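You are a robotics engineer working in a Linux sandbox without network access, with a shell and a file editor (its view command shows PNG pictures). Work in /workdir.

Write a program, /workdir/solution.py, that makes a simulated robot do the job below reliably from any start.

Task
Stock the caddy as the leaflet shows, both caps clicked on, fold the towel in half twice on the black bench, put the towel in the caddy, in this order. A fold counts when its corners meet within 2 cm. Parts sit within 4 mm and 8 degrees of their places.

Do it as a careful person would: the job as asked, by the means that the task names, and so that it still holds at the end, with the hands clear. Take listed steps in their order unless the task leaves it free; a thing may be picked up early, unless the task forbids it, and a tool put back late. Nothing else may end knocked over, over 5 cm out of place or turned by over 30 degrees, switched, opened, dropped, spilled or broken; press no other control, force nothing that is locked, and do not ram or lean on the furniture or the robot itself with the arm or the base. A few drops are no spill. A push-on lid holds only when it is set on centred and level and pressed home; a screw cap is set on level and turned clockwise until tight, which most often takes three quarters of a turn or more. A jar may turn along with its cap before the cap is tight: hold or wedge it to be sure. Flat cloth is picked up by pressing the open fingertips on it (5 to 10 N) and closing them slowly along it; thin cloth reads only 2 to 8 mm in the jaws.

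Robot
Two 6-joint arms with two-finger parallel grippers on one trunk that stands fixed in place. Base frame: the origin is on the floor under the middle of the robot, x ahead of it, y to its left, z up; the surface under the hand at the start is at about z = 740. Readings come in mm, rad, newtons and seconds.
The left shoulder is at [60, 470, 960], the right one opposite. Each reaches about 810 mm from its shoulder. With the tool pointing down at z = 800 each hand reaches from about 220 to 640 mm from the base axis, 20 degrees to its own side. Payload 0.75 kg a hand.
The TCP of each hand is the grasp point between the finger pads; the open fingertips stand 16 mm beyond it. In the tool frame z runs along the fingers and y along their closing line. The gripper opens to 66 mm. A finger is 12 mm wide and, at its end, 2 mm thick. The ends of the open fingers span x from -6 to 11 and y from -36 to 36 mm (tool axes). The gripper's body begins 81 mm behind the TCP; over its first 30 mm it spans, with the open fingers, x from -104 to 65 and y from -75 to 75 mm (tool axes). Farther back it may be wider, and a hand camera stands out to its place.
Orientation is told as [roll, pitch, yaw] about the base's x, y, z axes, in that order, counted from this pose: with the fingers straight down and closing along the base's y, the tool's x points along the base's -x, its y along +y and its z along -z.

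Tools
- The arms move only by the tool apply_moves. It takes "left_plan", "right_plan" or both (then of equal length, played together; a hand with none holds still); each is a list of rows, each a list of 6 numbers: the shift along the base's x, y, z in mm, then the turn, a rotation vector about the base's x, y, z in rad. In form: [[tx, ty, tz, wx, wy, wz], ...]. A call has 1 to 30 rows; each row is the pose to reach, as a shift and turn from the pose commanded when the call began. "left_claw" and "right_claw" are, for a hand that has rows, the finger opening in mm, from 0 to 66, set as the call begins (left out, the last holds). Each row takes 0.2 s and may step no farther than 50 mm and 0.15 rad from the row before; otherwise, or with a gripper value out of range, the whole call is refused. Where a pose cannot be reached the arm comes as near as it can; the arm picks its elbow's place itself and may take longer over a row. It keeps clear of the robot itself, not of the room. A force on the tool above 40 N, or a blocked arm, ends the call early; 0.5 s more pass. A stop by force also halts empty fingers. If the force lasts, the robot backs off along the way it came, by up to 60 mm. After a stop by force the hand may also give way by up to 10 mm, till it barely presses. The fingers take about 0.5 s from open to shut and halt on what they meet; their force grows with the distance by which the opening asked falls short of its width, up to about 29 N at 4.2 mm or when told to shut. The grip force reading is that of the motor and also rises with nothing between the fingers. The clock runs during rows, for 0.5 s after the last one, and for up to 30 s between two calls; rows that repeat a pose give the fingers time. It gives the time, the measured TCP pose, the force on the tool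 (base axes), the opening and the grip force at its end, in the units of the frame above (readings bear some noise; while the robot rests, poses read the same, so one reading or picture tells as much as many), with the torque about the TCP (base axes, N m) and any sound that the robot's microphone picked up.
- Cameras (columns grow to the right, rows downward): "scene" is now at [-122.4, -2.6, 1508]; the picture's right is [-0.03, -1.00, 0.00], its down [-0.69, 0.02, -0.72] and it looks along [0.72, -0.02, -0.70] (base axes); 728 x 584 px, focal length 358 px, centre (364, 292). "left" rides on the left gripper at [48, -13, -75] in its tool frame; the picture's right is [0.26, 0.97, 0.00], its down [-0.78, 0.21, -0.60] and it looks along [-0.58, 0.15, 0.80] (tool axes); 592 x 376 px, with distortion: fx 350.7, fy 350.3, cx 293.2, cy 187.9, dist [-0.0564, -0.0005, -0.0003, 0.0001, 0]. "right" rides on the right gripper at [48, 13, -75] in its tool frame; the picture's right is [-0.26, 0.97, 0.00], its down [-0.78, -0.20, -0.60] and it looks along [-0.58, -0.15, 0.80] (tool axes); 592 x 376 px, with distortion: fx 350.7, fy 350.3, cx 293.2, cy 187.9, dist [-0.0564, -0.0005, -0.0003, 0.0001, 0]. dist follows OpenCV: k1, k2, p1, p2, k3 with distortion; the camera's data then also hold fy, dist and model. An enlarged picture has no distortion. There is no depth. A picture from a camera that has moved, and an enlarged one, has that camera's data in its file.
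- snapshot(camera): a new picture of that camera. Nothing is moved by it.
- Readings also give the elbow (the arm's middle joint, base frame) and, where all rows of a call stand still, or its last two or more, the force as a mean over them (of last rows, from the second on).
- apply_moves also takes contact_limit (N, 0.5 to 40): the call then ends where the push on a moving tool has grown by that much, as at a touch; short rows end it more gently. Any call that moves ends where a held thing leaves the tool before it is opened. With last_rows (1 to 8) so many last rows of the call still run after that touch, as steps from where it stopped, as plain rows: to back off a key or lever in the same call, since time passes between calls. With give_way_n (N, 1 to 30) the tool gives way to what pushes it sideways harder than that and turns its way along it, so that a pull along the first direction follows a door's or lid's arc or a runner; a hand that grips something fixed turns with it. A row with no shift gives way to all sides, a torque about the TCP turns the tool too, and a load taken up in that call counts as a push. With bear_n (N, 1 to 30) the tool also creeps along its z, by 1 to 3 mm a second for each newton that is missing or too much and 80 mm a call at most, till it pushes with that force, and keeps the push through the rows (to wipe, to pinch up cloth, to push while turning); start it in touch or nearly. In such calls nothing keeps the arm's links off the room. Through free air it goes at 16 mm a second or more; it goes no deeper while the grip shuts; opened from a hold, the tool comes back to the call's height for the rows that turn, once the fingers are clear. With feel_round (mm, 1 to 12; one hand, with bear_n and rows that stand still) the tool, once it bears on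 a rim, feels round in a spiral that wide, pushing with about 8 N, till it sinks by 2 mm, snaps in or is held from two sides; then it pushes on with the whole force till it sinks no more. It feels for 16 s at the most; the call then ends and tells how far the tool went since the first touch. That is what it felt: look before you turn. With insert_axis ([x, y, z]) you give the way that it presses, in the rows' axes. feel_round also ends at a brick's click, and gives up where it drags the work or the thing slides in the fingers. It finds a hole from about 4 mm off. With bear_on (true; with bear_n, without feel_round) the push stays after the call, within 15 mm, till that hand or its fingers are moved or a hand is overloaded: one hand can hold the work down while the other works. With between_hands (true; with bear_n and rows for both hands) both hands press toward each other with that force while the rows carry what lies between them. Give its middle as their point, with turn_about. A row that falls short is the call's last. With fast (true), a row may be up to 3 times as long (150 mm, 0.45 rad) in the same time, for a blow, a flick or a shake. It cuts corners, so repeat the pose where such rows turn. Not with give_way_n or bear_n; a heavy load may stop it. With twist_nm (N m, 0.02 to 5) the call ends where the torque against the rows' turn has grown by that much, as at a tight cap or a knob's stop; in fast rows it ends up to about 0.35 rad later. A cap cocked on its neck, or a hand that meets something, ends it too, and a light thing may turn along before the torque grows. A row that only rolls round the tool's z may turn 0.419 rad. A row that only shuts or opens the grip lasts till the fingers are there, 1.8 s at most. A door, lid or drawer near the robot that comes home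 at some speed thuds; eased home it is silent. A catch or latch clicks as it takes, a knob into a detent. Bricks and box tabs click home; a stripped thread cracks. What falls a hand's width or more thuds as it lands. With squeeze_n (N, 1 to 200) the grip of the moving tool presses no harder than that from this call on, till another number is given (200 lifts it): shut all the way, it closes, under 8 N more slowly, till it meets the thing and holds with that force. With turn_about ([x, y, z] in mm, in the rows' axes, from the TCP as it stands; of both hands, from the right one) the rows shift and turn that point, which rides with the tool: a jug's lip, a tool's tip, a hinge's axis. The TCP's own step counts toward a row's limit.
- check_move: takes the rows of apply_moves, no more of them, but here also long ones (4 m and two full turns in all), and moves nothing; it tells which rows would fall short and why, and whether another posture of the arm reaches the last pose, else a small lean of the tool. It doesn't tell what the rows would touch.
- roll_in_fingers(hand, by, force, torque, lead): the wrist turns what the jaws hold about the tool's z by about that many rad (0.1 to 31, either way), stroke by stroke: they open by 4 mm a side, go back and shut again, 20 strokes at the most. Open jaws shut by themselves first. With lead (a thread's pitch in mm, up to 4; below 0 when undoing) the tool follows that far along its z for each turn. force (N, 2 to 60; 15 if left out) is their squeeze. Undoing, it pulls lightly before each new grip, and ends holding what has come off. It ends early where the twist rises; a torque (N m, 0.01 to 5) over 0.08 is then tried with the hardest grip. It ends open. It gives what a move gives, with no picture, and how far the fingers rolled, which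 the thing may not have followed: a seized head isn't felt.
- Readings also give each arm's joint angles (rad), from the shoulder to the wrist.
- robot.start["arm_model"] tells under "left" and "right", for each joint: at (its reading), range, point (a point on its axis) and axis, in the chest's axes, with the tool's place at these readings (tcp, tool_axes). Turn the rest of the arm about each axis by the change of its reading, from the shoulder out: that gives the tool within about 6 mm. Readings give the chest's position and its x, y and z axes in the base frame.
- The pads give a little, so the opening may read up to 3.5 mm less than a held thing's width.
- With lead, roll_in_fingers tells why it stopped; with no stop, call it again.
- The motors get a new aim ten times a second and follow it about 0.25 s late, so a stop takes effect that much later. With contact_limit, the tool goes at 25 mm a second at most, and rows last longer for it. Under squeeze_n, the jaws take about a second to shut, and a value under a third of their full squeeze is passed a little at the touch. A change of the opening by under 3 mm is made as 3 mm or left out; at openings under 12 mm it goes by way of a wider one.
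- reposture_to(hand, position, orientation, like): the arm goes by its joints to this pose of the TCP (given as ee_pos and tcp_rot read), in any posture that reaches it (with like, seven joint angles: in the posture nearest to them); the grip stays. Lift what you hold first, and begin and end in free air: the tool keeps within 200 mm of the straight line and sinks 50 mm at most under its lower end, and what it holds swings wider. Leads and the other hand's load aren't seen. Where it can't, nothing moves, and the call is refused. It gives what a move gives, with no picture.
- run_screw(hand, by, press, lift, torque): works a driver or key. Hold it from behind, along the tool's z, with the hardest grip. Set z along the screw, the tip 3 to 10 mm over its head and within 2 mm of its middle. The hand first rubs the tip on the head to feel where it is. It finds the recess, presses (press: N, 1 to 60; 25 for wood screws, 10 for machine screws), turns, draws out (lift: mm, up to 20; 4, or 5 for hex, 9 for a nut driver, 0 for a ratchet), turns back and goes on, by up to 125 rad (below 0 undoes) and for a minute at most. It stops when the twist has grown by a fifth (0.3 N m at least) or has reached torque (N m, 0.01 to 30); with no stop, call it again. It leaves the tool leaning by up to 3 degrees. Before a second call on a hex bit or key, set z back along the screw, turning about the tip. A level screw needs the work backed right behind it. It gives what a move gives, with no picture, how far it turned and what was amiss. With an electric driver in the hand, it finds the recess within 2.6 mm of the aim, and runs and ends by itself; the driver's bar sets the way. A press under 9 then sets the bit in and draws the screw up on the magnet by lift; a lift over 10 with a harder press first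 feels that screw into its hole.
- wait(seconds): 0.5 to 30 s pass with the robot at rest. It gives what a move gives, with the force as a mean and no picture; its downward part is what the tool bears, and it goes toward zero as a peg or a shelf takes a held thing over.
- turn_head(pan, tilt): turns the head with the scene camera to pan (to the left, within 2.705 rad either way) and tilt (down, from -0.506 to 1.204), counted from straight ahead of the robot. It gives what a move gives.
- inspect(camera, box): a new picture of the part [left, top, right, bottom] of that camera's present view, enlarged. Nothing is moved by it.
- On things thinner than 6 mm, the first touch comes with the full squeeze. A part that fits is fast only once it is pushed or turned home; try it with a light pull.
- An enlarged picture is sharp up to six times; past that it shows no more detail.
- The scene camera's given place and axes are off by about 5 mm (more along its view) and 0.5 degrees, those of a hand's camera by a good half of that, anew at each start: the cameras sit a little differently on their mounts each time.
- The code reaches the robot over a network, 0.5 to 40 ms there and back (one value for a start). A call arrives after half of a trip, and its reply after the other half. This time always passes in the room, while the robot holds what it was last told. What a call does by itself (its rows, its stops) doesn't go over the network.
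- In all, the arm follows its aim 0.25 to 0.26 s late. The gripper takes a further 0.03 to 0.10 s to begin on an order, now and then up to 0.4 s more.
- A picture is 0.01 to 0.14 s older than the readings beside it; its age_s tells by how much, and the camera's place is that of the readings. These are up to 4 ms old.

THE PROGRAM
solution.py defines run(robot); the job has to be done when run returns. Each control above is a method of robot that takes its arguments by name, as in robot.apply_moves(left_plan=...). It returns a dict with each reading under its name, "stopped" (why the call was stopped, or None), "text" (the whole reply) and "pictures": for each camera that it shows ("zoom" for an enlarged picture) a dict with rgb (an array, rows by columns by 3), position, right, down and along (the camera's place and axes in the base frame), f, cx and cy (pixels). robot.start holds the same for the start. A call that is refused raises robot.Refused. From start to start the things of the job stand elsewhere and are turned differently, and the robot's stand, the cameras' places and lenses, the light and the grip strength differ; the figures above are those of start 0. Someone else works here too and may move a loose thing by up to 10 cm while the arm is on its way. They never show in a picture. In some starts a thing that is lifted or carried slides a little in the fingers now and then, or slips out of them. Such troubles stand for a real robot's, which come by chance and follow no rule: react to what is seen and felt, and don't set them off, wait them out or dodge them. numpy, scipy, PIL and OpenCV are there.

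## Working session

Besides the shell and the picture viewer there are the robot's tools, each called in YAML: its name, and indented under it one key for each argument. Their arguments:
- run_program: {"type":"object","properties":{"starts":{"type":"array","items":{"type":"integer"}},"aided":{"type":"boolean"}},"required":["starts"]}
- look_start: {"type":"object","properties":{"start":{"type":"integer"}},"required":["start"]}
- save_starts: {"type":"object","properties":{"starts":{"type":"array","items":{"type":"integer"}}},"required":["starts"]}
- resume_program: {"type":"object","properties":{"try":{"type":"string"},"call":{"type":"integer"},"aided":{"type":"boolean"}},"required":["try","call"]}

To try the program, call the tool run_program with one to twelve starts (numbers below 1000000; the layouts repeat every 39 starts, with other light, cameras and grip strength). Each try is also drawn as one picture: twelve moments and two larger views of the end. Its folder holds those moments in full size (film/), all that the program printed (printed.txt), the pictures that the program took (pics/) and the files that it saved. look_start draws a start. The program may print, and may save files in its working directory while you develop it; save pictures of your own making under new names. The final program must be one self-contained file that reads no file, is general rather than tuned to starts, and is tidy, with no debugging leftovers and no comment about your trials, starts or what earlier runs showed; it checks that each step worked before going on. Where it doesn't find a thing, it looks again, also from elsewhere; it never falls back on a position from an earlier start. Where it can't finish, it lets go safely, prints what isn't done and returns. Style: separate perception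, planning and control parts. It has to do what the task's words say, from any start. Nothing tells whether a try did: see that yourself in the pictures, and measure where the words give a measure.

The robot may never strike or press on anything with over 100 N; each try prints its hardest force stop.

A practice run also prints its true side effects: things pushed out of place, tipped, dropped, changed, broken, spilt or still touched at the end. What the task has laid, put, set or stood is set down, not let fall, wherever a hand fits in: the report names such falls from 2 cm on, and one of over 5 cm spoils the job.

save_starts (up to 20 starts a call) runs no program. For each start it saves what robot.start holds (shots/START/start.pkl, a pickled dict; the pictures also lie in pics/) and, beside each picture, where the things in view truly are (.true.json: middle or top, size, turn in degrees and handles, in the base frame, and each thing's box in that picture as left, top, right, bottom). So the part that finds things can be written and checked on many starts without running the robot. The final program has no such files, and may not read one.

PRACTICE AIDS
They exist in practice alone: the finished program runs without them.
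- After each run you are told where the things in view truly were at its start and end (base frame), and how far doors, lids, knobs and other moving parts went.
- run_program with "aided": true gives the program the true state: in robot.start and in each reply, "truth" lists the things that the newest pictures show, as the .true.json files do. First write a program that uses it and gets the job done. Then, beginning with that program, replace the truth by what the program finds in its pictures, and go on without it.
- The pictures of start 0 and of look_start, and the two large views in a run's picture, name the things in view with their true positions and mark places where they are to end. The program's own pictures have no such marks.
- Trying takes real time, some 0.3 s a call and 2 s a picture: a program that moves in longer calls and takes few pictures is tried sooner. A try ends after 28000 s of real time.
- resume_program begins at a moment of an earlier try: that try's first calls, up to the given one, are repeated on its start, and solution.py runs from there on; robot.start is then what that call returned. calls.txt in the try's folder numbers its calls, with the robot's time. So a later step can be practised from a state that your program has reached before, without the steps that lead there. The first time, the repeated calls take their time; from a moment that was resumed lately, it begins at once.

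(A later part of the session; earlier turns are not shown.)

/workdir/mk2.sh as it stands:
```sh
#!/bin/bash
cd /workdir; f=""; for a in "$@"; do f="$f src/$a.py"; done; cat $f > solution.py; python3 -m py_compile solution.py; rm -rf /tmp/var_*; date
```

View /workdir/tmp/m.png

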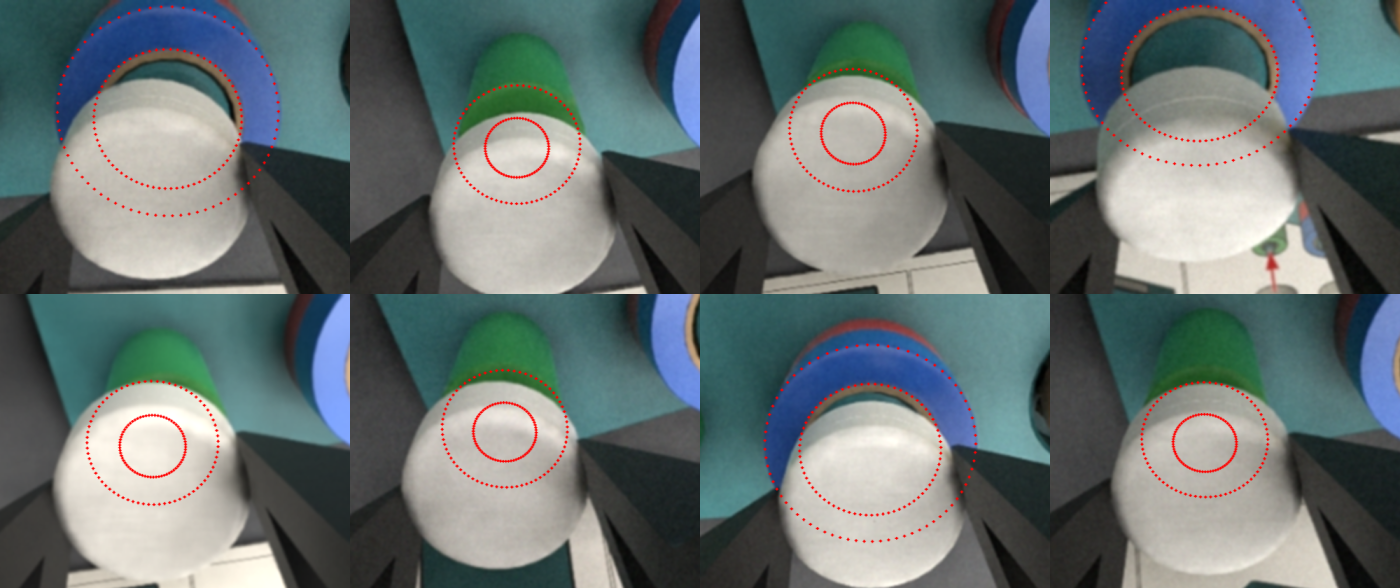

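```bash
cd /workdir && ls && wc -l src/*.py && cat mk3.sh && cat src/x_v.py
```

```text
__pycache__
dev
mk.sh
mk2.sh
mk3.sh
pics
runs
shots
solution.py
src
start0
tmp
    73 src/a_geom.py
    59 src/b_view.py
   194 src/c_fit.py
    42 src/d_hand.py
    82 src/dev.py
   273 src/e_things.py
    63 src/f_eyes.py
    83 src/k_kin.py
   153 src/m_plan.py
    93 src/old_e_things.py
   168 src/old_p_ctl.py
   189 src/p_ctl.py
   521 src/q_parts.py
   251 src/r_cloth.py
    71 src/s_job.py
     7 src/x_a.py
    31 src/x_b.py
    73 src/x_c.py
    74 src/x_d.py
    21 src/x_dir.py
    44 src/x_fold1.py
    15 src/x_g.py
     6 src/x_j.py
    35 src/x_k.py
    57 src/x_lib.py
    78 src/x_mid.py
    21 src/x_p.py
    35 src/x_pinch.py
    49 src/x_pk.py
    16 src/x_s.py
    31 src/x_scoop.py
     2 src/x_v.py
     5 src/x_w.py
  2915 total
#!/bin/bash
cd /workdir; ./mk2.sh a_geom b_view c_fit d_hand e_things f_eyes dev k_kin m_plan p_ctl q_parts "$@"; python3 -m pyflakes solution.py 2>/dev/null | head
B={}
VARS=[{}]
```

```bash
cd /workdir && cat src/q_parts.py
```

```text
DOWN = [0.0, 0.0, -1.0]
PARK = vec(340, 480, 1030)
HAND_SLACK = (0.04, 8, 6)


class Held:
    """A part in the jaws: its kind, its pose in the tool frame, and how much too high the arm read it."""

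    def __init__(self, kind, pose, bias):
        self.kind, self.pose, self.bias = kind, pose, bias

    def tcp(self, foot, rotation):
        return foot - rotation @ self.pose.origin

    def upright(self, rotation):
        """These tool axes, tilted so that the part stands upright."""
        return turn_between(rotation @ self.pose.axes[:, 2], UP) @ rotation


class Hands:
    """Taking parts up and setting them down, guided by the hand cameras."""

    def __init__(self, rig, eyes):
        self.rig, self.eyes = rig, eyes

    def rise(self, arm, level):
        """Waypoints that lift the fingertips to a level, if they are below it."""
        position, rotation = arm.pose()
        short = level - (position + fingertip(rotation))[2]
        if short <= 0:
            return []
        position = position + short * UP
        slack = max(0.0, arm.chain.stretch(position, rotation) - 0.96) * arm.chain.length
        return [(position - slack * along(arm.chain.outward(position)), rotation)]

    def park(self, *arms):
        paths = {arm: self.rise(arm, BENCH + 125) + [(PARK * [1, SIDES[arm.side], 1], TOOL_DOWN)] for arm in arms}
        for arm, path in paths.items():
            if norm(arm.pose()[0] - path[-1][0]) > 25:
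                self.rig.travel({arm: path})
            self.rig.anchor(arm)

    def go_over(self, arm, position, rotation, level, **options):
        """Go to a pose from above, the fingertips at this level or higher on the way."""
        over = at_height(position, max(position[2], level - fingertip(rotation)[2]))
        self.rig.travel({arm: self.rise(arm, level) + [(over, rotation), (position, rotation)]}, **options)

    def choose(self, arm, grasps, foot):
        """The first grasp that the robot can take up without meeting itself."""
        for grasp in grasps[:12]:
            poses = [(grasp.tcp(foot, rise), grasp.rotation) for rise in (grasp.hover, 0)]
            if foot[0] > STAND_FRONT + 130 or self.rig.can_reach(arm, poses):
                return grasp
        raise Failure("there is no clear way to grip it")

    def look(self, arm, bare):
        """The hand camera's view; for a part on the bare bench, without the towel, which may hide some of it."""
        view = self.eyes.hand(arm)
        if bare:
            hide_towel(view)
        return view

    def sight(self, arm, kind, foot, bare):
        sighting = fit_part(self.look(arm, bare), kind, Pose(foot), (20, 20, 4), HAND_SLACK)
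        dev_part("sight", arm, sighting, foot)  # dev
        if not sighting.sure:
            raise Failure(f"the {kind.name} is not where it was")
        return sighting.under_grip

    def find_below(self, arm, kind, foot, bare):
        """The foot of the part nearest to where it is expected."""
        view = self.look(arm, bare)
        leeway = 3 + 18 * (1 - view.tool.axes[2, 2] ** 2)
        guesses = [foot] + [other.foot for other in find_parts(view, kind, lambda point: foot[2])]
        for guess in sorted(guesses, key=lambda guess: norm(guess - foot)):
            sighting = fit_part(view, kind, Pose(guess), (24, 24, leeway + 1), HAND_SLACK)
            dev_part("below", arm, sighting, foot)  # dev
            if sighting.sure and norm(sighting.foot - foot) < 130:
                return at_height(sighting.under_grip, foot[2] + np.clip(sighting.foot[2] - foot[2], -leeway, leeway))
        raise Failure(f"the {kind.name} is not where it was")

    def reach_for(self, arm, part, plan, level):
        """Bring the open hand to rest just over a part, following it if it is moved."""
        kind, seen, foot = part.kind, part.foot, arm.offset(part.foot)
        for _ in range(5):
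            planned = foot
            grasp = self.choose(arm, plan(seen, foot), foot)
            dev_log("grasp", arm.side, kind.name, seen, "yaw", grasp.yaw, "lean", grasp.lean, "shift", grasp.shift)  # dev
            self.go_over(arm, grasp.tcp(foot, grasp.hover), grasp.rotation, level, **{f"{arm.side}_claw": grasp.opening})
            foot = self.find_below(arm, kind, foot, part.on_bench)
            for _ in range(6):
                if norm(foot - planned) > 32 or grasp.stretch(arm.chain, foot) > FULL_STRETCH + 0.002:
                    break
                self.rig.travel({arm: [(grasp.tcp(foot, grasp.near), grasp.rotation)]}, 120)
                self.rig.settle({arm: (grasp.tcp(foot, grasp.near), grasp.rotation)}, 2.5, 2)
                before, foot = foot, self.find_below(arm, kind, foot, part.on_bench)
                if norm((foot - before)[:2]) < 3.5:
                    return grasp, foot
            if norm(foot - planned) > 32:
                seen = seen + (foot - planned) * [1, 1, 0]
        raise Failure(f"the {kind.name} does not keep still")

    def grip(self, arm, part, plan, level):
        """Shut the fingers on a part; plan(foot as seen, foot as read) gives the grasps to choose from."""
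        kind = part.kind
        grasp, foot = self.reach_for(arm, part, plan, level)
        for _ in range(3):
            self.rig.travel({arm: [(grasp.tcp(foot), grasp.rotation)]}, 80)
            self.rig.settle({arm: (grasp.tcp(foot), grasp.rotation)}, 2.0, 1)
            self.rig.relax(arm)
            foot = self.sight(arm, kind, foot, part.on_bench)
            miss = grasp.tcp(foot) - arm.pose()[0]
            dev_log("miss", miss)  # dev
            if norm(miss) > 14:
                raise Failure(f"the {kind.name} moved away from the fingers")
            if norm(miss[:2]) < 3 and abs(miss[2]) < 2:
                break
        if abs(grasp.lean) < 0.35 and part.by_scene:
            arm.offset.learn(part.foot, foot)
        self.rig.claw([arm], 0, squeeze_n=200)
        if not -9 < arm.opening - kind.width < 4:
            self.rig.claw([arm], grasp.opening)
            raise Failure(f"the fingers did not close on the {kind.name}")
        in_hand = Pose(*arm.pose()).inverse() @ Pose(foot)
        arm.held = Held(kind, in_hand.shifted([0, -in_hand(kind.tips * UP)[1], 0]), foot[2] - part.foot[2])
        return grasp

    def check_hold(self, arm, view):
        """See how the part now sits in the jaws."""
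        held = arm.held
        if arm.opening < held.kind.width - 12:
            raise Failure(f"the {held.kind.name} slipped from the fingers")
        for pivot in (0.0, 0.3, -0.3, 0.6, -0.6):
            guess = view.tool @ held.pose.turned(turn([0, pivot, 0]), vec(2, 0, 9))
            sighting = fit_part(view, held.kind, guess, (8, 2, 10), (0.06, 4, 4))
            dev_held(arm, view, sighting)  # dev
            if sighting.sure:
                held.pose = view.tool.inverse() @ sighting.pose
                break
        return view.tool @ held.pose

    def carry(self, arm, goal, rotation, obstacles):
        """Lift the held part and carry it, as low as may be, to over a goal."""
        held, tool = arm.held, Pose(*arm.pose())
        foot = tool(held.pose.origin)
        level = plan_carry(held.kind, (foot, tool), (goal, Pose(held.tcp(goal, rotation), rotation)), obstacles)
        dev_log("carry at", level - BENCH)  # dev
        self.rig.travel({arm: [(held.tcp(at_height(foot, level), tool.axes), tool.axes),
                               (held.tcp(at_height(goal, level), rotation), rotation)]}, 180)

    def set_down(self, arm, spot, rotation):
        """Stand the held part on the spot below, without pressing on it, and let go; gives where it stands."""
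        held = arm.held
        self.check_hold(arm, self.eyes.hand(arm))
        if (Pose(*arm.pose()) @ held.pose).tilt > 0.12:
            rotation = held.upright(rotation)
        level = spot[2] + held.bias + np.median([1.0] + arm.sinking)
        self.rig.sink(arm, held.tcp(at_height(spot, level + held.kind.gap), rotation)[2], rotation)
        self.rig.relax(arm)
        dev_log("drop from", held.kind.name, dev_near(held.kind, spot), "over", round(arm.pose()[0][2] - held.tcp(at_height(spot, level + held.kind.gap), rotation)[2], 1), arm.sinking)  # dev
        stood = self.let_go(arm)
        if stood is not None:
            arm.sinking.append(stood[2] - spot[2] - held.bias)
        return stood

    def let_go(self, arm, skew=np.eye(3)):
        """Open the fingers, centre them about the part and draw them off it; gives where it stands."""
        held, arm.held = arm.held, None
        kind = held.kind
        position, rotation = arm.pose()
        guess = Pose(position + skew @ rotation @ held.pose.origin)
        self.rig.claw([arm], min(66, kind.width + 16))
        view = self.eyes.hand(arm, skew)
        sighting = fit_part(view, kind, guess, (8, 8, 6), HAND_SLACK)
        dev_part("let go", arm, sighting, guess.origin)  # dev
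        foot = sighting.foot if sighting.sure else guess.origin
        position = view.tool.origin + view.tool.axes[:, 1] * view.tool.inverse()(foot + kind.tips * UP)[1]
        back = rotation[:, 2] / rotation[2, 2] * 0.5 + UP * 0.5
        clear = foot[2] + kind.solid.height + 12 - (position + fingertip(rotation))[2]
        self.rig.travel({arm: [(position + 2 * UP, rotation), (position + max(clear, 15) * back, rotation)]}, 80)
        self.rig.anchor(arm)
        return foot if sighting.sure else None


class Stocker:
    """Fills the caddy's seats."""

    def __init__(self, rig, eyes, hands):
        self.rig, self.eyes, self.hands = rig, eyes, hands
        self.filled, self.tried, self.clicked = [], set(), set()
        self.caddy = self.towel = self.arm = self.helper = None
        self.parts = []
        self.skew = None
        self.caddy_read = self.caddy_then = None

    # ---- looking over the bench

    def bench_view(self):
        return self.eyes.scene(vec(STAND_FRONT, -600, BENCH), vec(860, 600, BENCH + 60))

    def find_caddy(self, view):
        """The caddy's pose as the scene camera sees it."""
        guesses = guess_caddy(view)
        if guesses:
            close = self.eyes.around(guesses[0](38 * along(0)), 190, 100)
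            guesses += [self.caddy] * (self.caddy is not None)
            best = max((fit_caddy(close, self.filled, guess, THICK_PEG / 4, 24, (0.002, 0.06, 10, 0.1))
                        for guess in guesses), key=lambda sighting: sighting.quality, default=None)
            dev_caddy("scene caddy", best)  # dev
            if best and best.quality > 0.5:
                return best.pose
        raise Failure("the caddy is not to be seen")

    def ground(self, point):
        """The height that a part at this point stands on; None where no part can be."""
        x, y, _ = self.caddy.inverse()(point)
        if min(arm.chain.least_lean(point) for arm in self.rig.arms.values()) > 1.15 or point[0] < STAND_FRONT:
            return None
        if abs(x) < TRAY_HALF[0] and abs(y) < TRAY_HALF[1]:
            return BENCH + TRAY_FLOOR
        if 0 < x < 200 and abs(y) < 108:
            return BENCH + RIM
        if x > 270 and abs(y) < 300:
            return None
        return self.towel.top if self.towel.depth(point) > 20 else BENCH

    def hide_filled(self, view, caddy):
        for seat in self.filled:
            hide_part(view, seat.kind, Pose(caddy(seat.foot)))

    def survey(self):
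        """Find the caddy, the towel and the loose parts."""
        self.hands.park(*self.rig.arms.values())
        view = self.bench_view()
        self.towel, self.caddy = Towel(view), self.find_caddy(view)
        self.arm, self.helper = sorted(self.rig.arms.values(), key=lambda arm: norm(arm.chain.shoulder - self.caddy.origin))
        self.hide_filled(view, self.caddy)
        wanted = [seat.kind for seat in LEAFLET if seat not in self.filled]
        self.candidates = {kind: find_parts(view, kind, self.ground) for kind in set(wanted)}
        self.parts = [part for kind, found in self.candidates.items() for part in found[:wanted.count(kind)]]
        dev_log("survey", *[x for p in self.parts for x in (p.kind.name, p.foot, p.quality)])  # dev

    def pick_out(self, kind):
        """The part of this kind to take next, seen from close; and that view."""
        likely = sorted((part for part in self.parts if part.kind is kind), key=lambda part: self.arm.chain.least_lean(part.foot))
        for rough in likely + [other for other in self.candidates[kind][:5] if other not in likely]:
            view = self.eyes.around(rough.foot, 85)
            part = fit_part(view, kind, rough.pose, (10, 10, 0), (0.01, 8, 0.1))
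            dev_part("scene", None, part, rough.foot)  # dev
            if not part.sure and -30 < self.towel.depth(part.foot) < 25:
                bare = copy.deepcopy(view)
                hide_towel(bare)
                part = fit_part(bare, kind, rough.pose, (10, 10, 0), (0.01, 8, 0.1))
                dev_part("scene, bare", None, part, rough.foot)  # dev
            if part.sure or part.quality > 0.35:
                self.parts = [other for other in self.parts if other is not rough]
                return part, view
        part = self.search(kind)
        return part, self.eyes.around(part.foot, 85)

    def search(self, kind):
        """Look over the bench for a part with the hand cameras."""
        for arm in (self.helper, self.arm):
            for x, y in ((270, 420), (290, 190), (470, 420), (450, 170), (600, 330)):
                position = vec(x, y * SIDES[arm.side], BENCH + 230)
                rotation = tool_axes(arm.chain.outward(position), max(0.0, arm.chain.least_lean(position)))
                self.hands.go_over(arm, position, rotation, BENCH + 200, **{f"{arm.side}_claw": 66.0})
                view = self.eyes.hand(arm)
                self.hide_filled(view, self.caddy_by_arm())
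                for part in find_parts(view, kind, self.ground):
                    dev_part("search", arm, part, part.foot)  # dev
                    if part.quality > 0.5:
                        self.hands.park(arm)
                        part.pose, part.by_scene = part.pose.shifted(part.foot - arm.offset(part.foot)), False
                        return part
            self.hands.park(arm)
        raise Failure(f"the {kind.name} is not to be seen")

    def obstacles(self):
        obstacles = Obstacles()
        obstacles.add_caddy(self.caddy)
        for part in self.parts:
            obstacles.add_part(part.kind, part.foot)
        return obstacles

    def planner(self, arm, kind, onward, towel, shifts=(0.0,)):
        def plan(seen, foot):
            obstacles = self.obstacles()
            if seen[2] < towel.top - 3:
                obstacles.add_towel(towel, seen)
            obstacles.shift(foot - seen)
            return plan_grasps(arm.chain, kind, foot, obstacles, onward, shifts)
        return plan

    # ---- bringing a part within reach

    def is_covered(self, part, view):
        """Whether the towel's edge lies on a part."""
        if not part.on_bench or part.kind.solid.height > 30 or self.towel.depth(part.foot) < -45:
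            return False
        top = part.foot + edge_ring(part.kind.solid.height * UP, part.kind.solid.radius - 4, 36)[:, :3]
        return view.sample(towel_tint(view), view.project(top)[:, None]).sum() > 1.5

    def uncover(self, part, view):
        """Draw a part out from under the towel's edge."""
        arm = min(self.rig.arms.values(), key=lambda arm: arm.chain.least_lean(part.foot))
        edge = Towel(view, base=part.foot[2] + part.kind.solid.height)
        plan = self.planner(arm, part.kind, lambda lean: 0.0, edge, (0, -7, 7, -12, 12, -16, 16, -20, 20))
        obstacles, solid = self.obstacles(), part.kind.solid
        ways = [along(angle) for angle in np.radians(np.arange(0, 360, 15))]
        way = max(ways, key=lambda way: min(-self.towel.depth(part.foot + 55 * way) - solid.radius,
                                            obstacles.clearance(part_points(part.kind, part.foot + 55 * way))))
        free = min(ways, key=lambda way: edge.depth(part.foot + solid.radius * way))
        grasp, foot = self.hands.reach_for(arm, part, plan, BENCH + 76)
        over = foot + (7 if solid.core else 10) * free + (solid.height + 10) * UP - fingertip(grasp.rotation)
        down = over - (20 if solid.core else 14) * UP
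        self.rig.travel({arm: [(over + 8 * UP, grasp.rotation)]}, 60, **{f"{arm.side}_claw": 0.0})
        self.rig.settle({arm: (over, grasp.rotation)})
        self.rig.travel({arm: [(down, grasp.rotation), (down + (55 + solid.core / 2) * way, grasp.rotation)]}, 40)
        self.hands.park(arm)

    def pass_on(self, part):
        """The far hand stands the part on the towel, where the other one can take it."""
        arm = self.helper
        onward = Relay(arm, self.arm, self.towel, self.obstacles()).cost
        grasp = self.hands.grip(arm, part, self.planner(arm, part.kind, onward, self.towel), BENCH + 76)
        relay = Relay(arm, self.arm, self.towel, self.obstacles())
        spot = relay.spot(grasp.lean)
        goal = at_height(arm.offset(spot), spot[2])
        rotation = tool_axes(arm.chain.outward(goal), grasp.lean)
        dev_log("relay", goal, "lean", grasp.lean)  # dev
        self.hands.carry(arm, goal, rotation, self.obstacles())
        stood = self.hands.set_down(arm, goal, rotation)
        self.hands.park(arm)
        if stood is not None and abs(grasp.lean) < 0.35:
            seen = fit_part(self.eyes.around(spot, 85), part.kind, Pose(spot), (24, 24, 0), (0.01, 8, 0.1))
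            dev_part("scene", None, seen, spot)  # dev
            if seen.sure:
                arm.offset.learn(seen.foot, stood)

    # ---- putting a part on its seat

    def inspect(self):
        """Look at the caddy with the empty hand, to learn how that hand is turned and where it reads the caddy."""
        arm = self.arm
        guess = self.caddy_by_arm()
        for back, height in ((70, 148), (45, 175), (100, 165)):
            position = guess(at_height(THICK_PEG - [back, 0, 0], height))
            rotation = tool_axes(arm.chain.outward(position), max(0.1, arm.chain.least_lean(position)))
            self.hands.go_over(arm, position, rotation, BENCH + 125, **{f"{arm.side}_claw": 66.0})
            view = self.eyes.hand(arm)
            sighting = refit_caddy(view, self.filled, guess)
            dev_caddy("hand caddy", sighting, guess)  # dev
            if sighting.share > 0.72:
                break
        else:
            raise Failure("the hand camera does not make out the caddy")
        self.skew = turn(heading(self.caddy.axes[:, 0]) * UP) @ sighting.pose.axes.T
        self.caddy_read, self.caddy_then = sighting.pose.turned(self.skew, view.tool.origin), self.caddy
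        arm.offset.learn(self.caddy.origin, self.caddy_read.origin)
        dev_log("skew", np.degrees(turn_of(self.skew)), "caddy", self.caddy_read.origin)  # dev
        self.hands.park(arm)

    def track_caddy(self):
        """Follow the caddy with the scene camera, past the hand."""
        view = self.eyes.around(self.caddy(38 * along(0)), 230, 100)
        for span in (12, 110):
            sighting = fit_caddy(view, self.filled, self.caddy, THICK_PEG / 4, span, (0.002, 0.05, 10, 0.1))
            dev_caddy("track", sighting)  # dev
            if sighting.share > 0.58 and sighting.contrast > 0.65:
                self.caddy = sighting.pose
                return

    def caddy_by_arm(self):
        """The caddy's pose in the stocking arm's readings."""
        if self.caddy_read is None:
            return Pose(self.arm.offset(self.caddy.origin), self.caddy.axes)
        shift = self.caddy(THICK_PEG) - self.caddy_then(THICK_PEG)
        swing = wrap(heading(self.caddy.axes[:, 0]) - heading(self.caddy_then.axes[:, 0]))
        if norm(shift[:2]) < 2 and abs(swing) < 0.015:
            return self.caddy_read
        return self.caddy_read.turned(turn(swing * UP), self.caddy_read(THICK_PEG)).shifted(shift * [1, 1, 0])

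    def aim_at(self, seat, caddy, height, rotation):
        """The pose, as the arm reads it, that holds the part upright at this height over its seat."""
        rotation = self.arm.held.upright(rotation)
        return self.arm.held.tcp(caddy(at_height(seat.foot, height)), rotation), self.skew.T @ rotation

    def line_up(self, seat, rotation):
        """Bring the held part over its seat by the hand camera; gives the caddy's pose."""
        arm, caddy = self.arm, self.caddy_by_arm()
        for attempt in range(4):
            target = self.aim_at(seat, caddy, seat.top + 7, rotation)
            self.rig.travel({arm: [target]}, 100)
            self.rig.settle({arm: target}, 1.0, 3)
            view = self.eyes.hand(arm, self.skew)
            part = self.hands.check_hold(arm, view)
            hide_part(view, seat.kind, part)
            sighting = fit_caddy(view, self.filled, caddy, at_height(seat.foot, seat.top), 8, (0.004, 0.02, 4, 1.5))
            dev_caddy("above", sighting, caddy)  # dev
            if sighting.share > 0.53:
                caddy = sighting.pose
            miss = caddy.inverse()(part.origin) - seat.foot
            dev_log("line up miss", miss, "tilt", np.degrees(part.tilt)); dev_true(seat)  # dev
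            if norm(miss[:2]) < 1.3 and part.tilt < 0.04:
                break
        return caddy

    def lower(self, seat, caddy, rotation):
        """Slide the part down onto its seat, feeling for the way where it catches; tells whether it got there."""
        arm = self.arm
        for height in sorted({max(seat.foot[2] - 1, seat.top - depth) for depth in (9, 17, 99)}, reverse=True):
            position, axes = self.aim_at(seat, caddy, height, rotation)
            if position[2] > arm.pose()[0][2]:
                continue
            self.rig.move(arm, position, axes, speed=50)
            lag = arm.pose()[0] - position
            dev_log("lower", height, "lag", lag)  # dev
            if lag[2] > 5.5:
                before = arm.pose()[0]
                self.rig.stay([arm], 4, bear_n=8, insert_axis=DOWN, feel_round=5)
                if before[2] - arm.pose()[0][2] < 1.5:
                    return False
                caddy = caddy.shifted((arm.pose()[0] - position) * [1, 1, 0])
        return True

    def click_on(self, seat, caddy, rotation):
        """Set a cap on its stud and press it home; tells whether it clicked."""
        said = self.rig.move(self.arm, *self.aim_at(seat, caddy, seat.top, rotation), speed=40)["text"]
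        for force, width in ((16, 5), (24, 4)):
            if "snap" not in said:
                height = self.arm.pose()[0][2]
                said = self.rig.stay([self.arm], 4, bear_n=force, insert_axis=DOWN, feel_round=width)["text"]
                if self.arm.pose()[0][2] > height - 2:
                    break
        if "snap" in said:
            self.clicked.add(seat)
        return seat in self.clicked

    def press_home(self, seat):
        """Press a cap that lies on its stud with the shut fingers."""
        arm = self.arm
        top = self.caddy_by_arm()(seat.foot + CAP.solid.height * UP)
        rotation = tool_axes(arm.chain.outward(top), max(0.0, arm.chain.least_lean(top + 30 * UP)))
        over = top - fingertip(rotation) + 10 * UP
        self.hands.go_over(arm, over, rotation, BENCH + 135, **{f"{arm.side}_claw": 0.0})
        self.rig.settle({arm: (over, rotation)})
        self.rig.stay([arm], 12, bear_n=22, insert_axis=DOWN)
        self.hands.park(arm)

    def put_in(self, seat, part):
        arm = self.arm
        place = self.caddy(at_height(seat.foot, seat.top + 15))
        least = max(arm.chain.least_lean(place), arm.chain.least_lean(self.caddy(seat.foot) + 15 * UP)) + 0.06
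        plan = self.planner(arm, seat.kind, lambda lean: 0.0 if lean >= least else np.inf, self.towel)
        grasp = self.hands.grip(arm, part, plan, BENCH + (76 if part.foot[1] * SIDES[arm.side] < 150 else 125))
        rotation = tool_axes(arm.chain.outward(place), grasp.lean)
        before = self.caddy_by_arm()(at_height(seat.foot - [85, 0, 0], RIM))
        self.hands.carry(arm, before, rotation, self.obstacles())
        self.hands.check_hold(arm, self.eyes.hand(arm))
        self.track_caddy()
        before = self.caddy_by_arm()(at_height(seat.foot - [70, 0, 0], seat.top + 16))
        self.rig.travel({arm: [(arm.held.tcp(before, rotation), rotation),
                               self.aim_at(seat, self.caddy_by_arm(), seat.top + 16, rotation)]}, 150)
        self.tried.add(seat)
        for _ in range(3):
            if (self.click_on if seat.kind is CAP else self.lower)(seat, self.line_up(seat, rotation), rotation):
                break
            position, axes = arm.pose()
            self.rig.travel({arm: [(at_height(position, self.aim_at(seat, self.caddy_by_arm(), seat.top + 16, rotation)[0][2]), axes)]}, 60)
            self.rig.anchor(arm)
            self.track_caddy()
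        else:
            raise Failure(f"the {seat.kind.name} does not go on")
        self.hands.let_go(arm, self.skew)
        dev_true(seat)  # dev

    def is_seated(self, seat):
        foot = self.caddy(seat.foot)
        sighting = fit_part(self.eyes.around(foot, 70, 80), seat.kind, Pose(foot), (2, 2, 10), (0.03, 1.5, 4))
        miss = sighting.foot - foot
        dev_log("seated", seat.kind.name[:3], miss, np.degrees(sighting.pose.tilt), sighting.share, sighting.contrast)  # dev
        return sighting.quality > 0.2 and norm(miss[:2]) < 6 and abs(miss[2]) < 6

    def put_aside(self, arm):
        """Stand a part that is still held where it can be taken again."""
        if arm.held is None or arm.opening < arm.held.kind.width - 12:
            arm.held = None
            return
        position, rotation = arm.pose()
        lean = float(np.arccos(-rotation[2, 2]))
        if arm is self.arm and norm((position - self.caddy(THICK_PEG))[:2]) < 160:
            spot = self.caddy(vec(20, 0, TRAY_FLOOR))
            self.caddy_read = None
        else:
            spot = Relay(arm, self.arm, self.towel, self.obstacles()).spot(lean)
        goal = at_height(arm.offset(spot), spot[2])
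        rotation = tool_axes(arm.chain.outward(goal), lean)
        self.hands.carry(arm, goal, rotation, self.obstacles())
        self.hands.set_down(arm, goal, rotation)

    def advance(self, seat):
        """One step toward filling a seat."""
        self.survey()
        if self.caddy_read is None:
            self.inspect()
        if seat in self.tried and self.is_seated(seat):
            if seat.kind is CAP and seat not in self.clicked:
                self.press_home(seat)
                self.clicked.add(seat)
            else:
                self.filled.append(seat)
            return
        self.clicked.discard(seat)
        part, view = self.pick_out(seat.kind)
        if self.is_covered(part, view):
            self.uncover(part, view)
        elif self.arm.chain.least_lean(part.foot + 10 * UP) > 0.55:
            self.pass_on(part)
        else:
            self.put_in(seat, part)
```

```bash
cd /workdir && cat src/r_cloth.py src/s_job.py
```

```text
TOWEL_LENGTH, TOWEL_WIDTH = 402.0, 297.0
TOWEL_SIZES = [(410, 305), (410, 148), (210, 160)]


class Pinch:
    """A way to take up cloth: the opening, the push, the fingers' tilt toward the cloth, how far in from
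    the edge the inner finger stands, how far the hand goes inward as it shuts, and the least it then holds."""

    def __init__(self, opening, force, tilt, reach, sweep, least):
        self.opening, self.force, self.tilt = opening, force, tilt
        self.reach, self.sweep, self.least = reach, sweep, least


RIDGE_PINCH = Pinch(54, 9, 0.0, 0, 0, 1.5)
END_PINCH = Pinch(60, 12, 0.105, 46, 0, 5.5)
STACK_PINCH = Pinch(66, 12, 0.26, 48, 28, 7.5)
P = dict(off=0, y=150, inset=67, twist=0, back=6.5, gain=1.45, side=0, arc=65, late=52, low=30, at=62, release=26, tilt=-25, cock=None, rel=None, stroke=0, open=40, rise=0, high=128, mid=10, end=30, pn=6, f1t=0.26, f1z=7, f1s=22)  # dev


class Folder:
    """Folds the towel and lays it in the tray."""

    def __init__(self, rig, eyes, hands, stocker):
        self.rig, self.eyes, self.hands, self.stocker = rig, eyes, hands, stocker
        self.known = self.turned = self.stowed = False
        self.folds = 0
        self.holding = set()

    def see(self):
        """The towel, as the scene camera sees it from close; its area tells how often it is folded."""
        self.hands.park(*self.rig.arms.values())
        rough = Towel(self.stocker.bench_view())
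        folds = int(np.clip(np.round(np.log2(TOWEL_LENGTH * TOWEL_WIDTH / rough.area)), 0, 2))
        view = self.eyes.scene(rough.outline.min(0) - [45, 45, 30], rough.outline.max(0) + [45, 45, 30])
        towel = Towel(view, 2 ** folds)
        dev_towel(towel)  # dev
        return towel, folds

    def guide(self, paths, speed, **options):
        """Lead the fingertips through waypoints."""
        self.rig.travel({arm: [(tips - fingertip(axes), axes) for tips, axes in path] for arm, path in paths.items()},
                        speed, **options)

    def hover(self, spots, opening):
        """Bring the open fingertips to rest just over spots on the towel."""
        targets = {arm: (tips + 13 * UP - fingertip(axes), axes) for arm, (tips, axes) in spots.items()}
        paths = {}
        for arm, (position, axes) in targets.items():
            here, now = arm.pose()
            paths[arm] = [(here + max(0.0, position[2] + 25 - here[2]) * UP, now),
                          (position + np.clip(here[2] - position[2], 25, 60) * UP, axes), (position, axes)]
        self.rig.travel(paths,
                        **{f"{arm.side}_claw": float(opening) for arm in spots})
        self.rig.settle(targets, 2.0, 2)

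    def edge_by_hand(self, arm, edge, outward, layers):
        """A point of the towel's edge that the arm expects here, as its camera finds it."""
        found = Towel(self.eyes.hand(arm), layers).edge(edge, outward, span=24)
        dev_log("edge", arm.side, found, "d", (found - edge) @ outward)  # dev
        return found

    def corrections(self, edges, layers):
        """Hover over edges, each a point, its outward direction and the hand's yaw; tells how far off they are."""
        self.hover({arm: (point + 2 * UP, arm.chain.reaching(point + 40 * UP, yaw)) for arm, (point, _, yaw) in edges.items()}, 40)
        return {arm: (self.edge_by_hand(arm, point, outward, layers) - point) * [1, 1, 0]
                for arm, (point, outward, _) in edges.items()}

    def pinch(self, spots, way, inward=np.zeros(3)):
        """Press the fingertips on the spots below them and shut them slowly."""
        rig, arms = self.rig, list(spots)
        pressing = {"bear_n": way.force, "insert_axis": DOWN}
        rig.settle({arm: (tips + 10 * UP - fingertip(axes), axes) for arm, (tips, axes) in spots.items()}, 1.5, 3)
        self.guide({arm: [spot] for arm, spot in spots.items()}, 60)
        rig.stay(arms, 5, **pressing)
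        dev_log("pressed", *[arm.pose()[0] + fingertip(axes) - tips for arm, (tips, axes) in spots.items()]); self.pe = [arm.pose()[0] + fingertip(axes) - tips for arm, (tips, axes) in spots.items()]  # dev
        rig.send({arm: [(arm.aim[0] + inward * way.sweep * row / 8, arm.aim[1]) for row in range(1, 9)] for arm in arms},
                 squeeze_n=6, **pressing, **{f"{arm.side}_claw": 0.0 for arm in arms})
        self.holding.update(arms)
        rig.claw(arms, 0, 2, squeeze_n=200, **pressing)
        grips = {arm: arm.pose()[0] + fingertip(axes) for arm, (_, axes) in spots.items()}
        self.guide({arm: [(grips[arm] + 25 * UP + 8 * inward, axes)] for arm, (_, axes) in spots.items()}, 60)
        dev_log("RES op", *[arm.opening for arm in arms])  # dev
        if min(arm.opening for arm in arms) < way.least:
            self.guide({arm: [(grips[arm] + 8 * UP, axes)] for arm, (_, axes) in spots.items()}, 60)
            raise Failure("the fingers did not catch the towel")
        for arm in arms:
            rig.anchor(arm)

    def take_edge(self, arm, edge, outward, layers, way):
        """Pinch up all layers at a point of the edge, one finger on the bench; gives that point as the arm reads it."""
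        yaw = heading(outward) + np.pi / 2
        yaw += np.pi * (np.cos(yaw - arm.chain.outward(edge)) < 0)
        tilt = turn(way.tilt * np.cross(UP, outward))

        def spot(edge):
            tips = at_height(edge - outward * (way.reach - way.opening / 2 * np.cos(way.tilt)),
                             BENCH + max(way.opening / 2 * np.sin(way.tilt), 4.5 * layers))
            return tips, arm.chain.leaning(tips, yaw, tilt)

        self.hover({arm: spot(edge)}, way.opening)
        edge = self.edge_by_hand(arm, edge, outward, layers)
        self.pinch({arm: spot(edge)}, way, -outward)
        return edge

    def release(self, arms, opening, outward, sweep, rise=0.0):
        """Open the fingers and stroke the pinched cloth flat with the inner one as they leave."""
        self.rig.claw(arms, opening, 2)
        self.holding.clear()
        steps = [sweep * outward, (sweep + 12) * outward + 25 * UP] if sweep else [25 * UP]
        self.rig.travel({arm: [(arm.pose()[0] + step, arm.pose()[1]) for step in steps] for arm in arms}, 110)
        self.rig.travel({arm: [(arm.pose()[0] + 35 * UP, arm.pose()[1])] for arm in arms}, 110,
                        **{f"{arm.side}_claw": 60.0 for arm in arms})
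        self.hands.park(*arms)

    def drop(self, arm):
        """Let go of the cloth, if the hand has it, from low down."""
        position, axes = arm.pose()
        if arm in self.holding:
            self.holding.remove(arm)
            self.rig.move(arm, at_height(position, min(position[2], BENCH + 60)), speed=80)
            self.rig.claw([arm], 44, 2)

    def fold_lengthwise(self, towel):
        """Lift the towel by its middle line with both hands, and lay it down doubled."""
        arms = list(self.rig.arms.values())
        front = min(towel.corner(-1, 1)[0], towel.corner(-1, -1)[0], self.stocker.caddy(-TRAY_HALF[0] * along(0))[0] - 8)
        crest = vec(max(370.0, front + 20), P["y"], BENCH + P["f1z"])
        handy = 1 if towel.middle[0] < 413 else -1
        edges, inward, hems, spots, paths = {}, {}, {}, {}, {}
        for arm in arms:
            side = SIDES[arm.side]
            edges[arm], ahead = towel.midway(towel.corner(-1, side), towel.corner(1, side))
            inward[arm] = side * np.cross(ahead, UP)
            hems[arm] = towel.edge(towel.corner(handy, side) + 30 * inward[arm], handy * ahead), handy * ahead
        shifts = self.corrections({arm: (arm.offset(hem), way, heading(inward[arm])) for arm, (hem, way) in hems.items()}, 1)
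        dev_log("RES sh", *[round(s[0], 1) for s in shifts.values()])  # dev
        for arm, (hem, _) in hems.items():
            edges[arm] = towel.edge(edges[arm], -inward[arm]) + arm.offset(hem) - hem + shifts[arm] + P["off"] * towel.ahead
            tips = at_height(edges[arm] + 16 * inward[arm], towel.top + 1)
            spots[arm] = tips, arm.chain.leaning(tips, heading(inward[arm]))
        self.hover(spots, RIDGE_PINCH.opening)
        for arm, (tips, axes) in spots.items():
            found = self.edge_by_hand(arm, edges[arm], -inward[arm], 1)
            spots[arm] = tips + (found - edges[arm]) * [1, 1, 0], axes
        self.pinch(spots, RIDGE_PINCH)
        for arm, (tips, axes) in spots.items():
            side = SIDES[arm.side]
            end = at_height(arm.offset(crest + [0, side * (TOWEL_LENGTH / 2 - 17), 0]), crest[2])
            paths[arm] = [(at_height(tips, 900), arm.chain.leaning(at_height(tips, 900), heading(inward[arm])))]
            for share in np.linspace(0, 1, 12):
                tips = end + [155 * (1 - share), 0, 145 * (1 - share) ** 1.25]
                paths[arm].append((tips, arm.chain.leaning(tips, -side * np.pi / 2, turn([0, -0.44 - P["f1t"] * share, 0]))))
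        self.guide({arm: path[:2] for arm, path in paths.items()}, 120)
        self.guide({arm: path[2:] for arm, path in paths.items()}, 80)
        self.release(arms, 24, -along(0), P["f1s"])

    def fold_across(self, strip):
        """Carry the strip's left end over onto its right end."""
        arm, way = self.rig.left, END_PINCH
        hems = [strip.edge(strip.corner(1, side) - 35 * side * strip.left, strip.ahead) for side in (1, -1)]
        left = unit(hems[0] - hems[1])
        ahead = np.cross(left, UP)
        moving, lying = (strip.edge(hem + 35 * side * left - P["inset"] * ahead, side * left) for hem, side in zip(hems, (1, -1)))

        def sounded(hem, end):
            shift = self.corrections({arm: (arm.offset(hem), ahead, heading(-left))}, 2)[arm]
            dev_log("RES sh", round(shift[0], 1))  # dev
            return end + arm.offset(hem) - hem + shift

        goal = sounded(hems[1], lying)
        goal = goal + self.corrections({arm: (goal, -left, heading(ahead))}, 2)[arm]
        landing = arm.chain.reaching(at_height(goal + 65 * left, BENCH + 50), heading(ahead) + np.radians(P["twist"]))
        self.take_edge(arm, sounded(hems[0], moving), left, 2, way)
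        rest = Towel(self.eyes.around(lying, 130, 10), 2)
        drawn = rest.edge(lying, -left, 20) - lying
        moved = P["gain"] * drawn + rest.edge(hems[1] + drawn, ahead) - (hems[1] + drawn) + ahead * (self.pe[0] @ ahead)
        b0 = dev_corners()[1]  # dev
        position, axes = arm.pose()
        start, end = position + fingertip(axes), at_height(goal + moved + (way.reach + P["back"]) * left + P["side"] * ahead, BENCH + P["low"])
        swing = turn_of(landing @ axes.T)
        path = [(at_height(start + share * (end - start),
                           np.interp(share, [0, 0.15, 0.6, 1], [start[2], BENCH + P["arc"], BENCH + P["arc"], BENCH + P["late"]])),
                 turn(share * swing) @ axes) for share in np.linspace(0.05, 1, 20)]
        self.guide({arm: path}, 100)
        self.eyes.hand(arm); dev_log("PICL", self.rig.calls)  # dev
        b1 = b0  # dev
        self.rig.settle({arm: (path[-1][0] - fingertip(landing), landing)}, 1.5, 2)
        self.guide({arm: [(end, landing)]}, 60)
        err = arm.pose()[0] + fingertip(landing) - end  # dev
        self.release([arm], 44, -left, 30)
        self.eyes.around(lying, 110, 10); dev_log("RES mv", drawn[1].round(), moved[0].round(), "sl", (dev_corners()[1] - b1)[:2].round(), "pe", self.pe[0][:2].round(), "le", err[:2].round())  # dev

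    def swivel(self, stack, angle):
        """Press on the folded towel and turn it where it lies."""
        arm, pressing = self.rig.left, {"bear_n": P["pn"], "insert_axis": DOWN}
        tips = at_height(arm.offset(stack.middle), stack.top)
        axes = tool_axes(arm.chain.outward(tips) - angle / 2)
        self.hover({arm: (tips, axes)}, 60)
        self.guide({arm: [(tips, axes)]}, 60)
        self.rig.stay([arm], 5, **pressing)
        for _ in range(2):
            position, axes = arm.aim
            self.rig.send({arm: [(position, turn(share * angle / 2 * UP) @ axes) for share in np.linspace(0, 1, 17)[1:]]}, **pressing)
        self.rig.move(arm, arm.pose()[0] + 40 * UP)
        self.hands.park(arm)

    def stow(self, stack):
        """Take the folded towel by its closed end and draw it over the rim into the tray."""
        arm, way, tray = self.stocker.arm, STACK_PINCH, self.stocker.caddy_by_arm()
        outward, drawn = -stack.left, -tray.axes[:, 1]
        edge = stack.edge((stack.corner(1, -1) + stack.corner(-1, -1)) / 2 + (P["at"] - 75) * stack.ahead, outward)
        self.take_edge(arm, arm.offset(edge), outward, 4, way)
        position, axes = arm.pose()
        start = position + fingertip(axes)
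        dev_zoom(self.rig, [start + [150, 250, -40], start - [150, 100, -50]]); dev_log("PICA", self.rig.calls)  # dev
        last = TRAY_HALF[1] - P["end"]

        def over(far, height, tilt):
            return (at_height(tray.origin + far * drawn + (P["at"] - 75) * tray.axes[:, 0], BENCH + height),
                    turn(np.radians(tilt) * np.cross(UP, drawn)) @ tool_axes(heading(tray.axes[:, 0])))

        cock = P["tilt"] if P["cock"] is None else P["cock"]
        rel = cock if P["rel"] is None else P["rel"]
        path = [(at_height(start + 40 * outward, BENCH + 45), axes), over(-170, P["high"], P["tilt"]), over(P["mid"], P["high"], P["tilt"]),
                over(last - 12, 42, cock), over(last, TRAY_FLOOR + P["release"], cock), over(last, TRAY_FLOOR + P["release"], rel)]
        self.guide({arm: path[:3]}, 110)
        dev_zoom(self.rig, [tray.origin + [150, 300, 0], tray.origin - [150, 130, -150]]); dev_log("PICH", self.rig.calls)  # dev
        self.guide({arm: path[3:]}, 80)
        dev_zoom(self.rig, [tray.origin + [150, 300, 0], tray.origin - [150, 130, -150]]); dev_log("PICB", self.rig.calls)  # dev
        self.release([arm], P["open"], drawn, P["stroke"], P["rise"])

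    def advance(self):
        """One step toward the folded towel in the tray, and a look at what came of it."""
        self.stocker.track_caddy()
        towel, folds = self.see()
        if folds == 0:
            self.fold_lengthwise(towel)
        elif folds == 1:
            self.fold_across(towel)
        elif not self.turned:
            self.swivel(towel, np.pi)
            self.turned = True
        else:
            self.stow(towel)
        towel, folds = self.see()
        if folds == 2 and self.turned and not self.stowed and towel.middle[1] > -200: dev_rep("W", self.rig, True)  # dev
        self.stowed = folds == 2 and np.abs(self.stocker.caddy.inverse()(towel.middle)[:2]).max() < 50
        dev_log("RES is", round(towel.length), round(towel.width))  # dev
        if not self.stowed and not np.allclose([towel.length, towel.width], TOWEL_SIZES[folds], atol=35):
            raise Failure(f"the towel measures {towel.length:.0f} by {towel.width:.0f} mm")
        self.folds = folds


class Job:
    """The whole task; each step is checked, and tried again where it went wrong."""

    def __init__(self, robot):
        self.troubles = (Failure, robot.Refused)
        self.rig = Rig(robot)
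        self.eyes = Eyes(self.rig)
        self.hands = Hands(self.rig, self.eyes)
        self.stocker = Stocker(self.rig, self.eyes, self.hands)
        self.folder = Folder(self.rig, self.eyes, self.hands, self.stocker)

    def prepare(self):
        """Find the things, and show each hand camera its fingers against the bright towel."""
        for arm in self.rig.arms.values():
            self.rig.anchor(arm)
        self.stocker.survey()
        towel = self.stocker.towel
        for arm in self.rig.arms.values():
            position = towel.middle + 90 * SIDES[arm.side] * towel.left - 60 * towel.ahead + 130 * UP
            lean = max(0.0, arm.chain.least_lean(position) + 0.1)
            self.rig.travel({arm: [(position, tool_axes(arm.chain.outward(position) / 2, lean))]})
            self.eyes.hand(arm)
            self.hands.park(arm)
        self.folder.known = True

    def free_hands(self):
        """Set down whatever is held, and take the hands out of the way."""
        for arm in self.rig.arms.values():
            for step in (self.stocker.put_aside, self.folder.drop, self.hands.park):
                try:
                    step(arm)
                except self.troubles as trouble:
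                    dev_log("RES FREE", str(trouble)[:70])  # dev
                    print(f"While freeing the {arm.side} hand: {trouble}")

    def keep_at(self, step, is_done, setbacks):
        """Repeat a step till its work is seen to be done; tells whether it is."""
        for _ in range(setbacks + 5):
            try:
                step()
            except self.troubles as trouble:
                print(f"Setback: {trouble}")
                dev_log("RES FAIL", self.rig.calls, str(trouble)[:70]); dev_bench(self.rig)  # dev
                self.free_hands()
                setbacks -= 1
            if is_done() or setbacks < 0:
                break
        return is_done()

    def do(self):
        """Work through the task in its order; gives what is left undone."""
        stocker, folder = self.stocker, self.folder
        steps = [("finding the things", self.prepare, lambda: folder.known, 2)]
        steps += [(seat.name, lambda seat=seat: stocker.advance(seat), lambda seat=seat: seat in stocker.filled, 5) for seat in LEAFLET]
        steps += [("the towel's first fold", folder.advance, lambda: folder.folds >= 1, 3),
                  ("the towel's second fold", folder.advance, lambda: folder.folds >= 2, 3),
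                  ("the towel in the caddy", folder.advance, lambda: folder.stowed, 3)]
        while steps and self.keep_at(*steps[0][1:]):
            dev_step(steps[0][0], self)  # dev
            steps.pop(0)
        self.free_hands()
        return [step[0] for step in steps]


def run(robot):
    dev_variant()  # dev
    undone = Job(robot).do()
    dev_log("RES undone", len(undone))  # dev
    print("Not done: " + "; ".join(undone) + "." if undone else "The caddy is stocked and the folded towel lies in it.")
```

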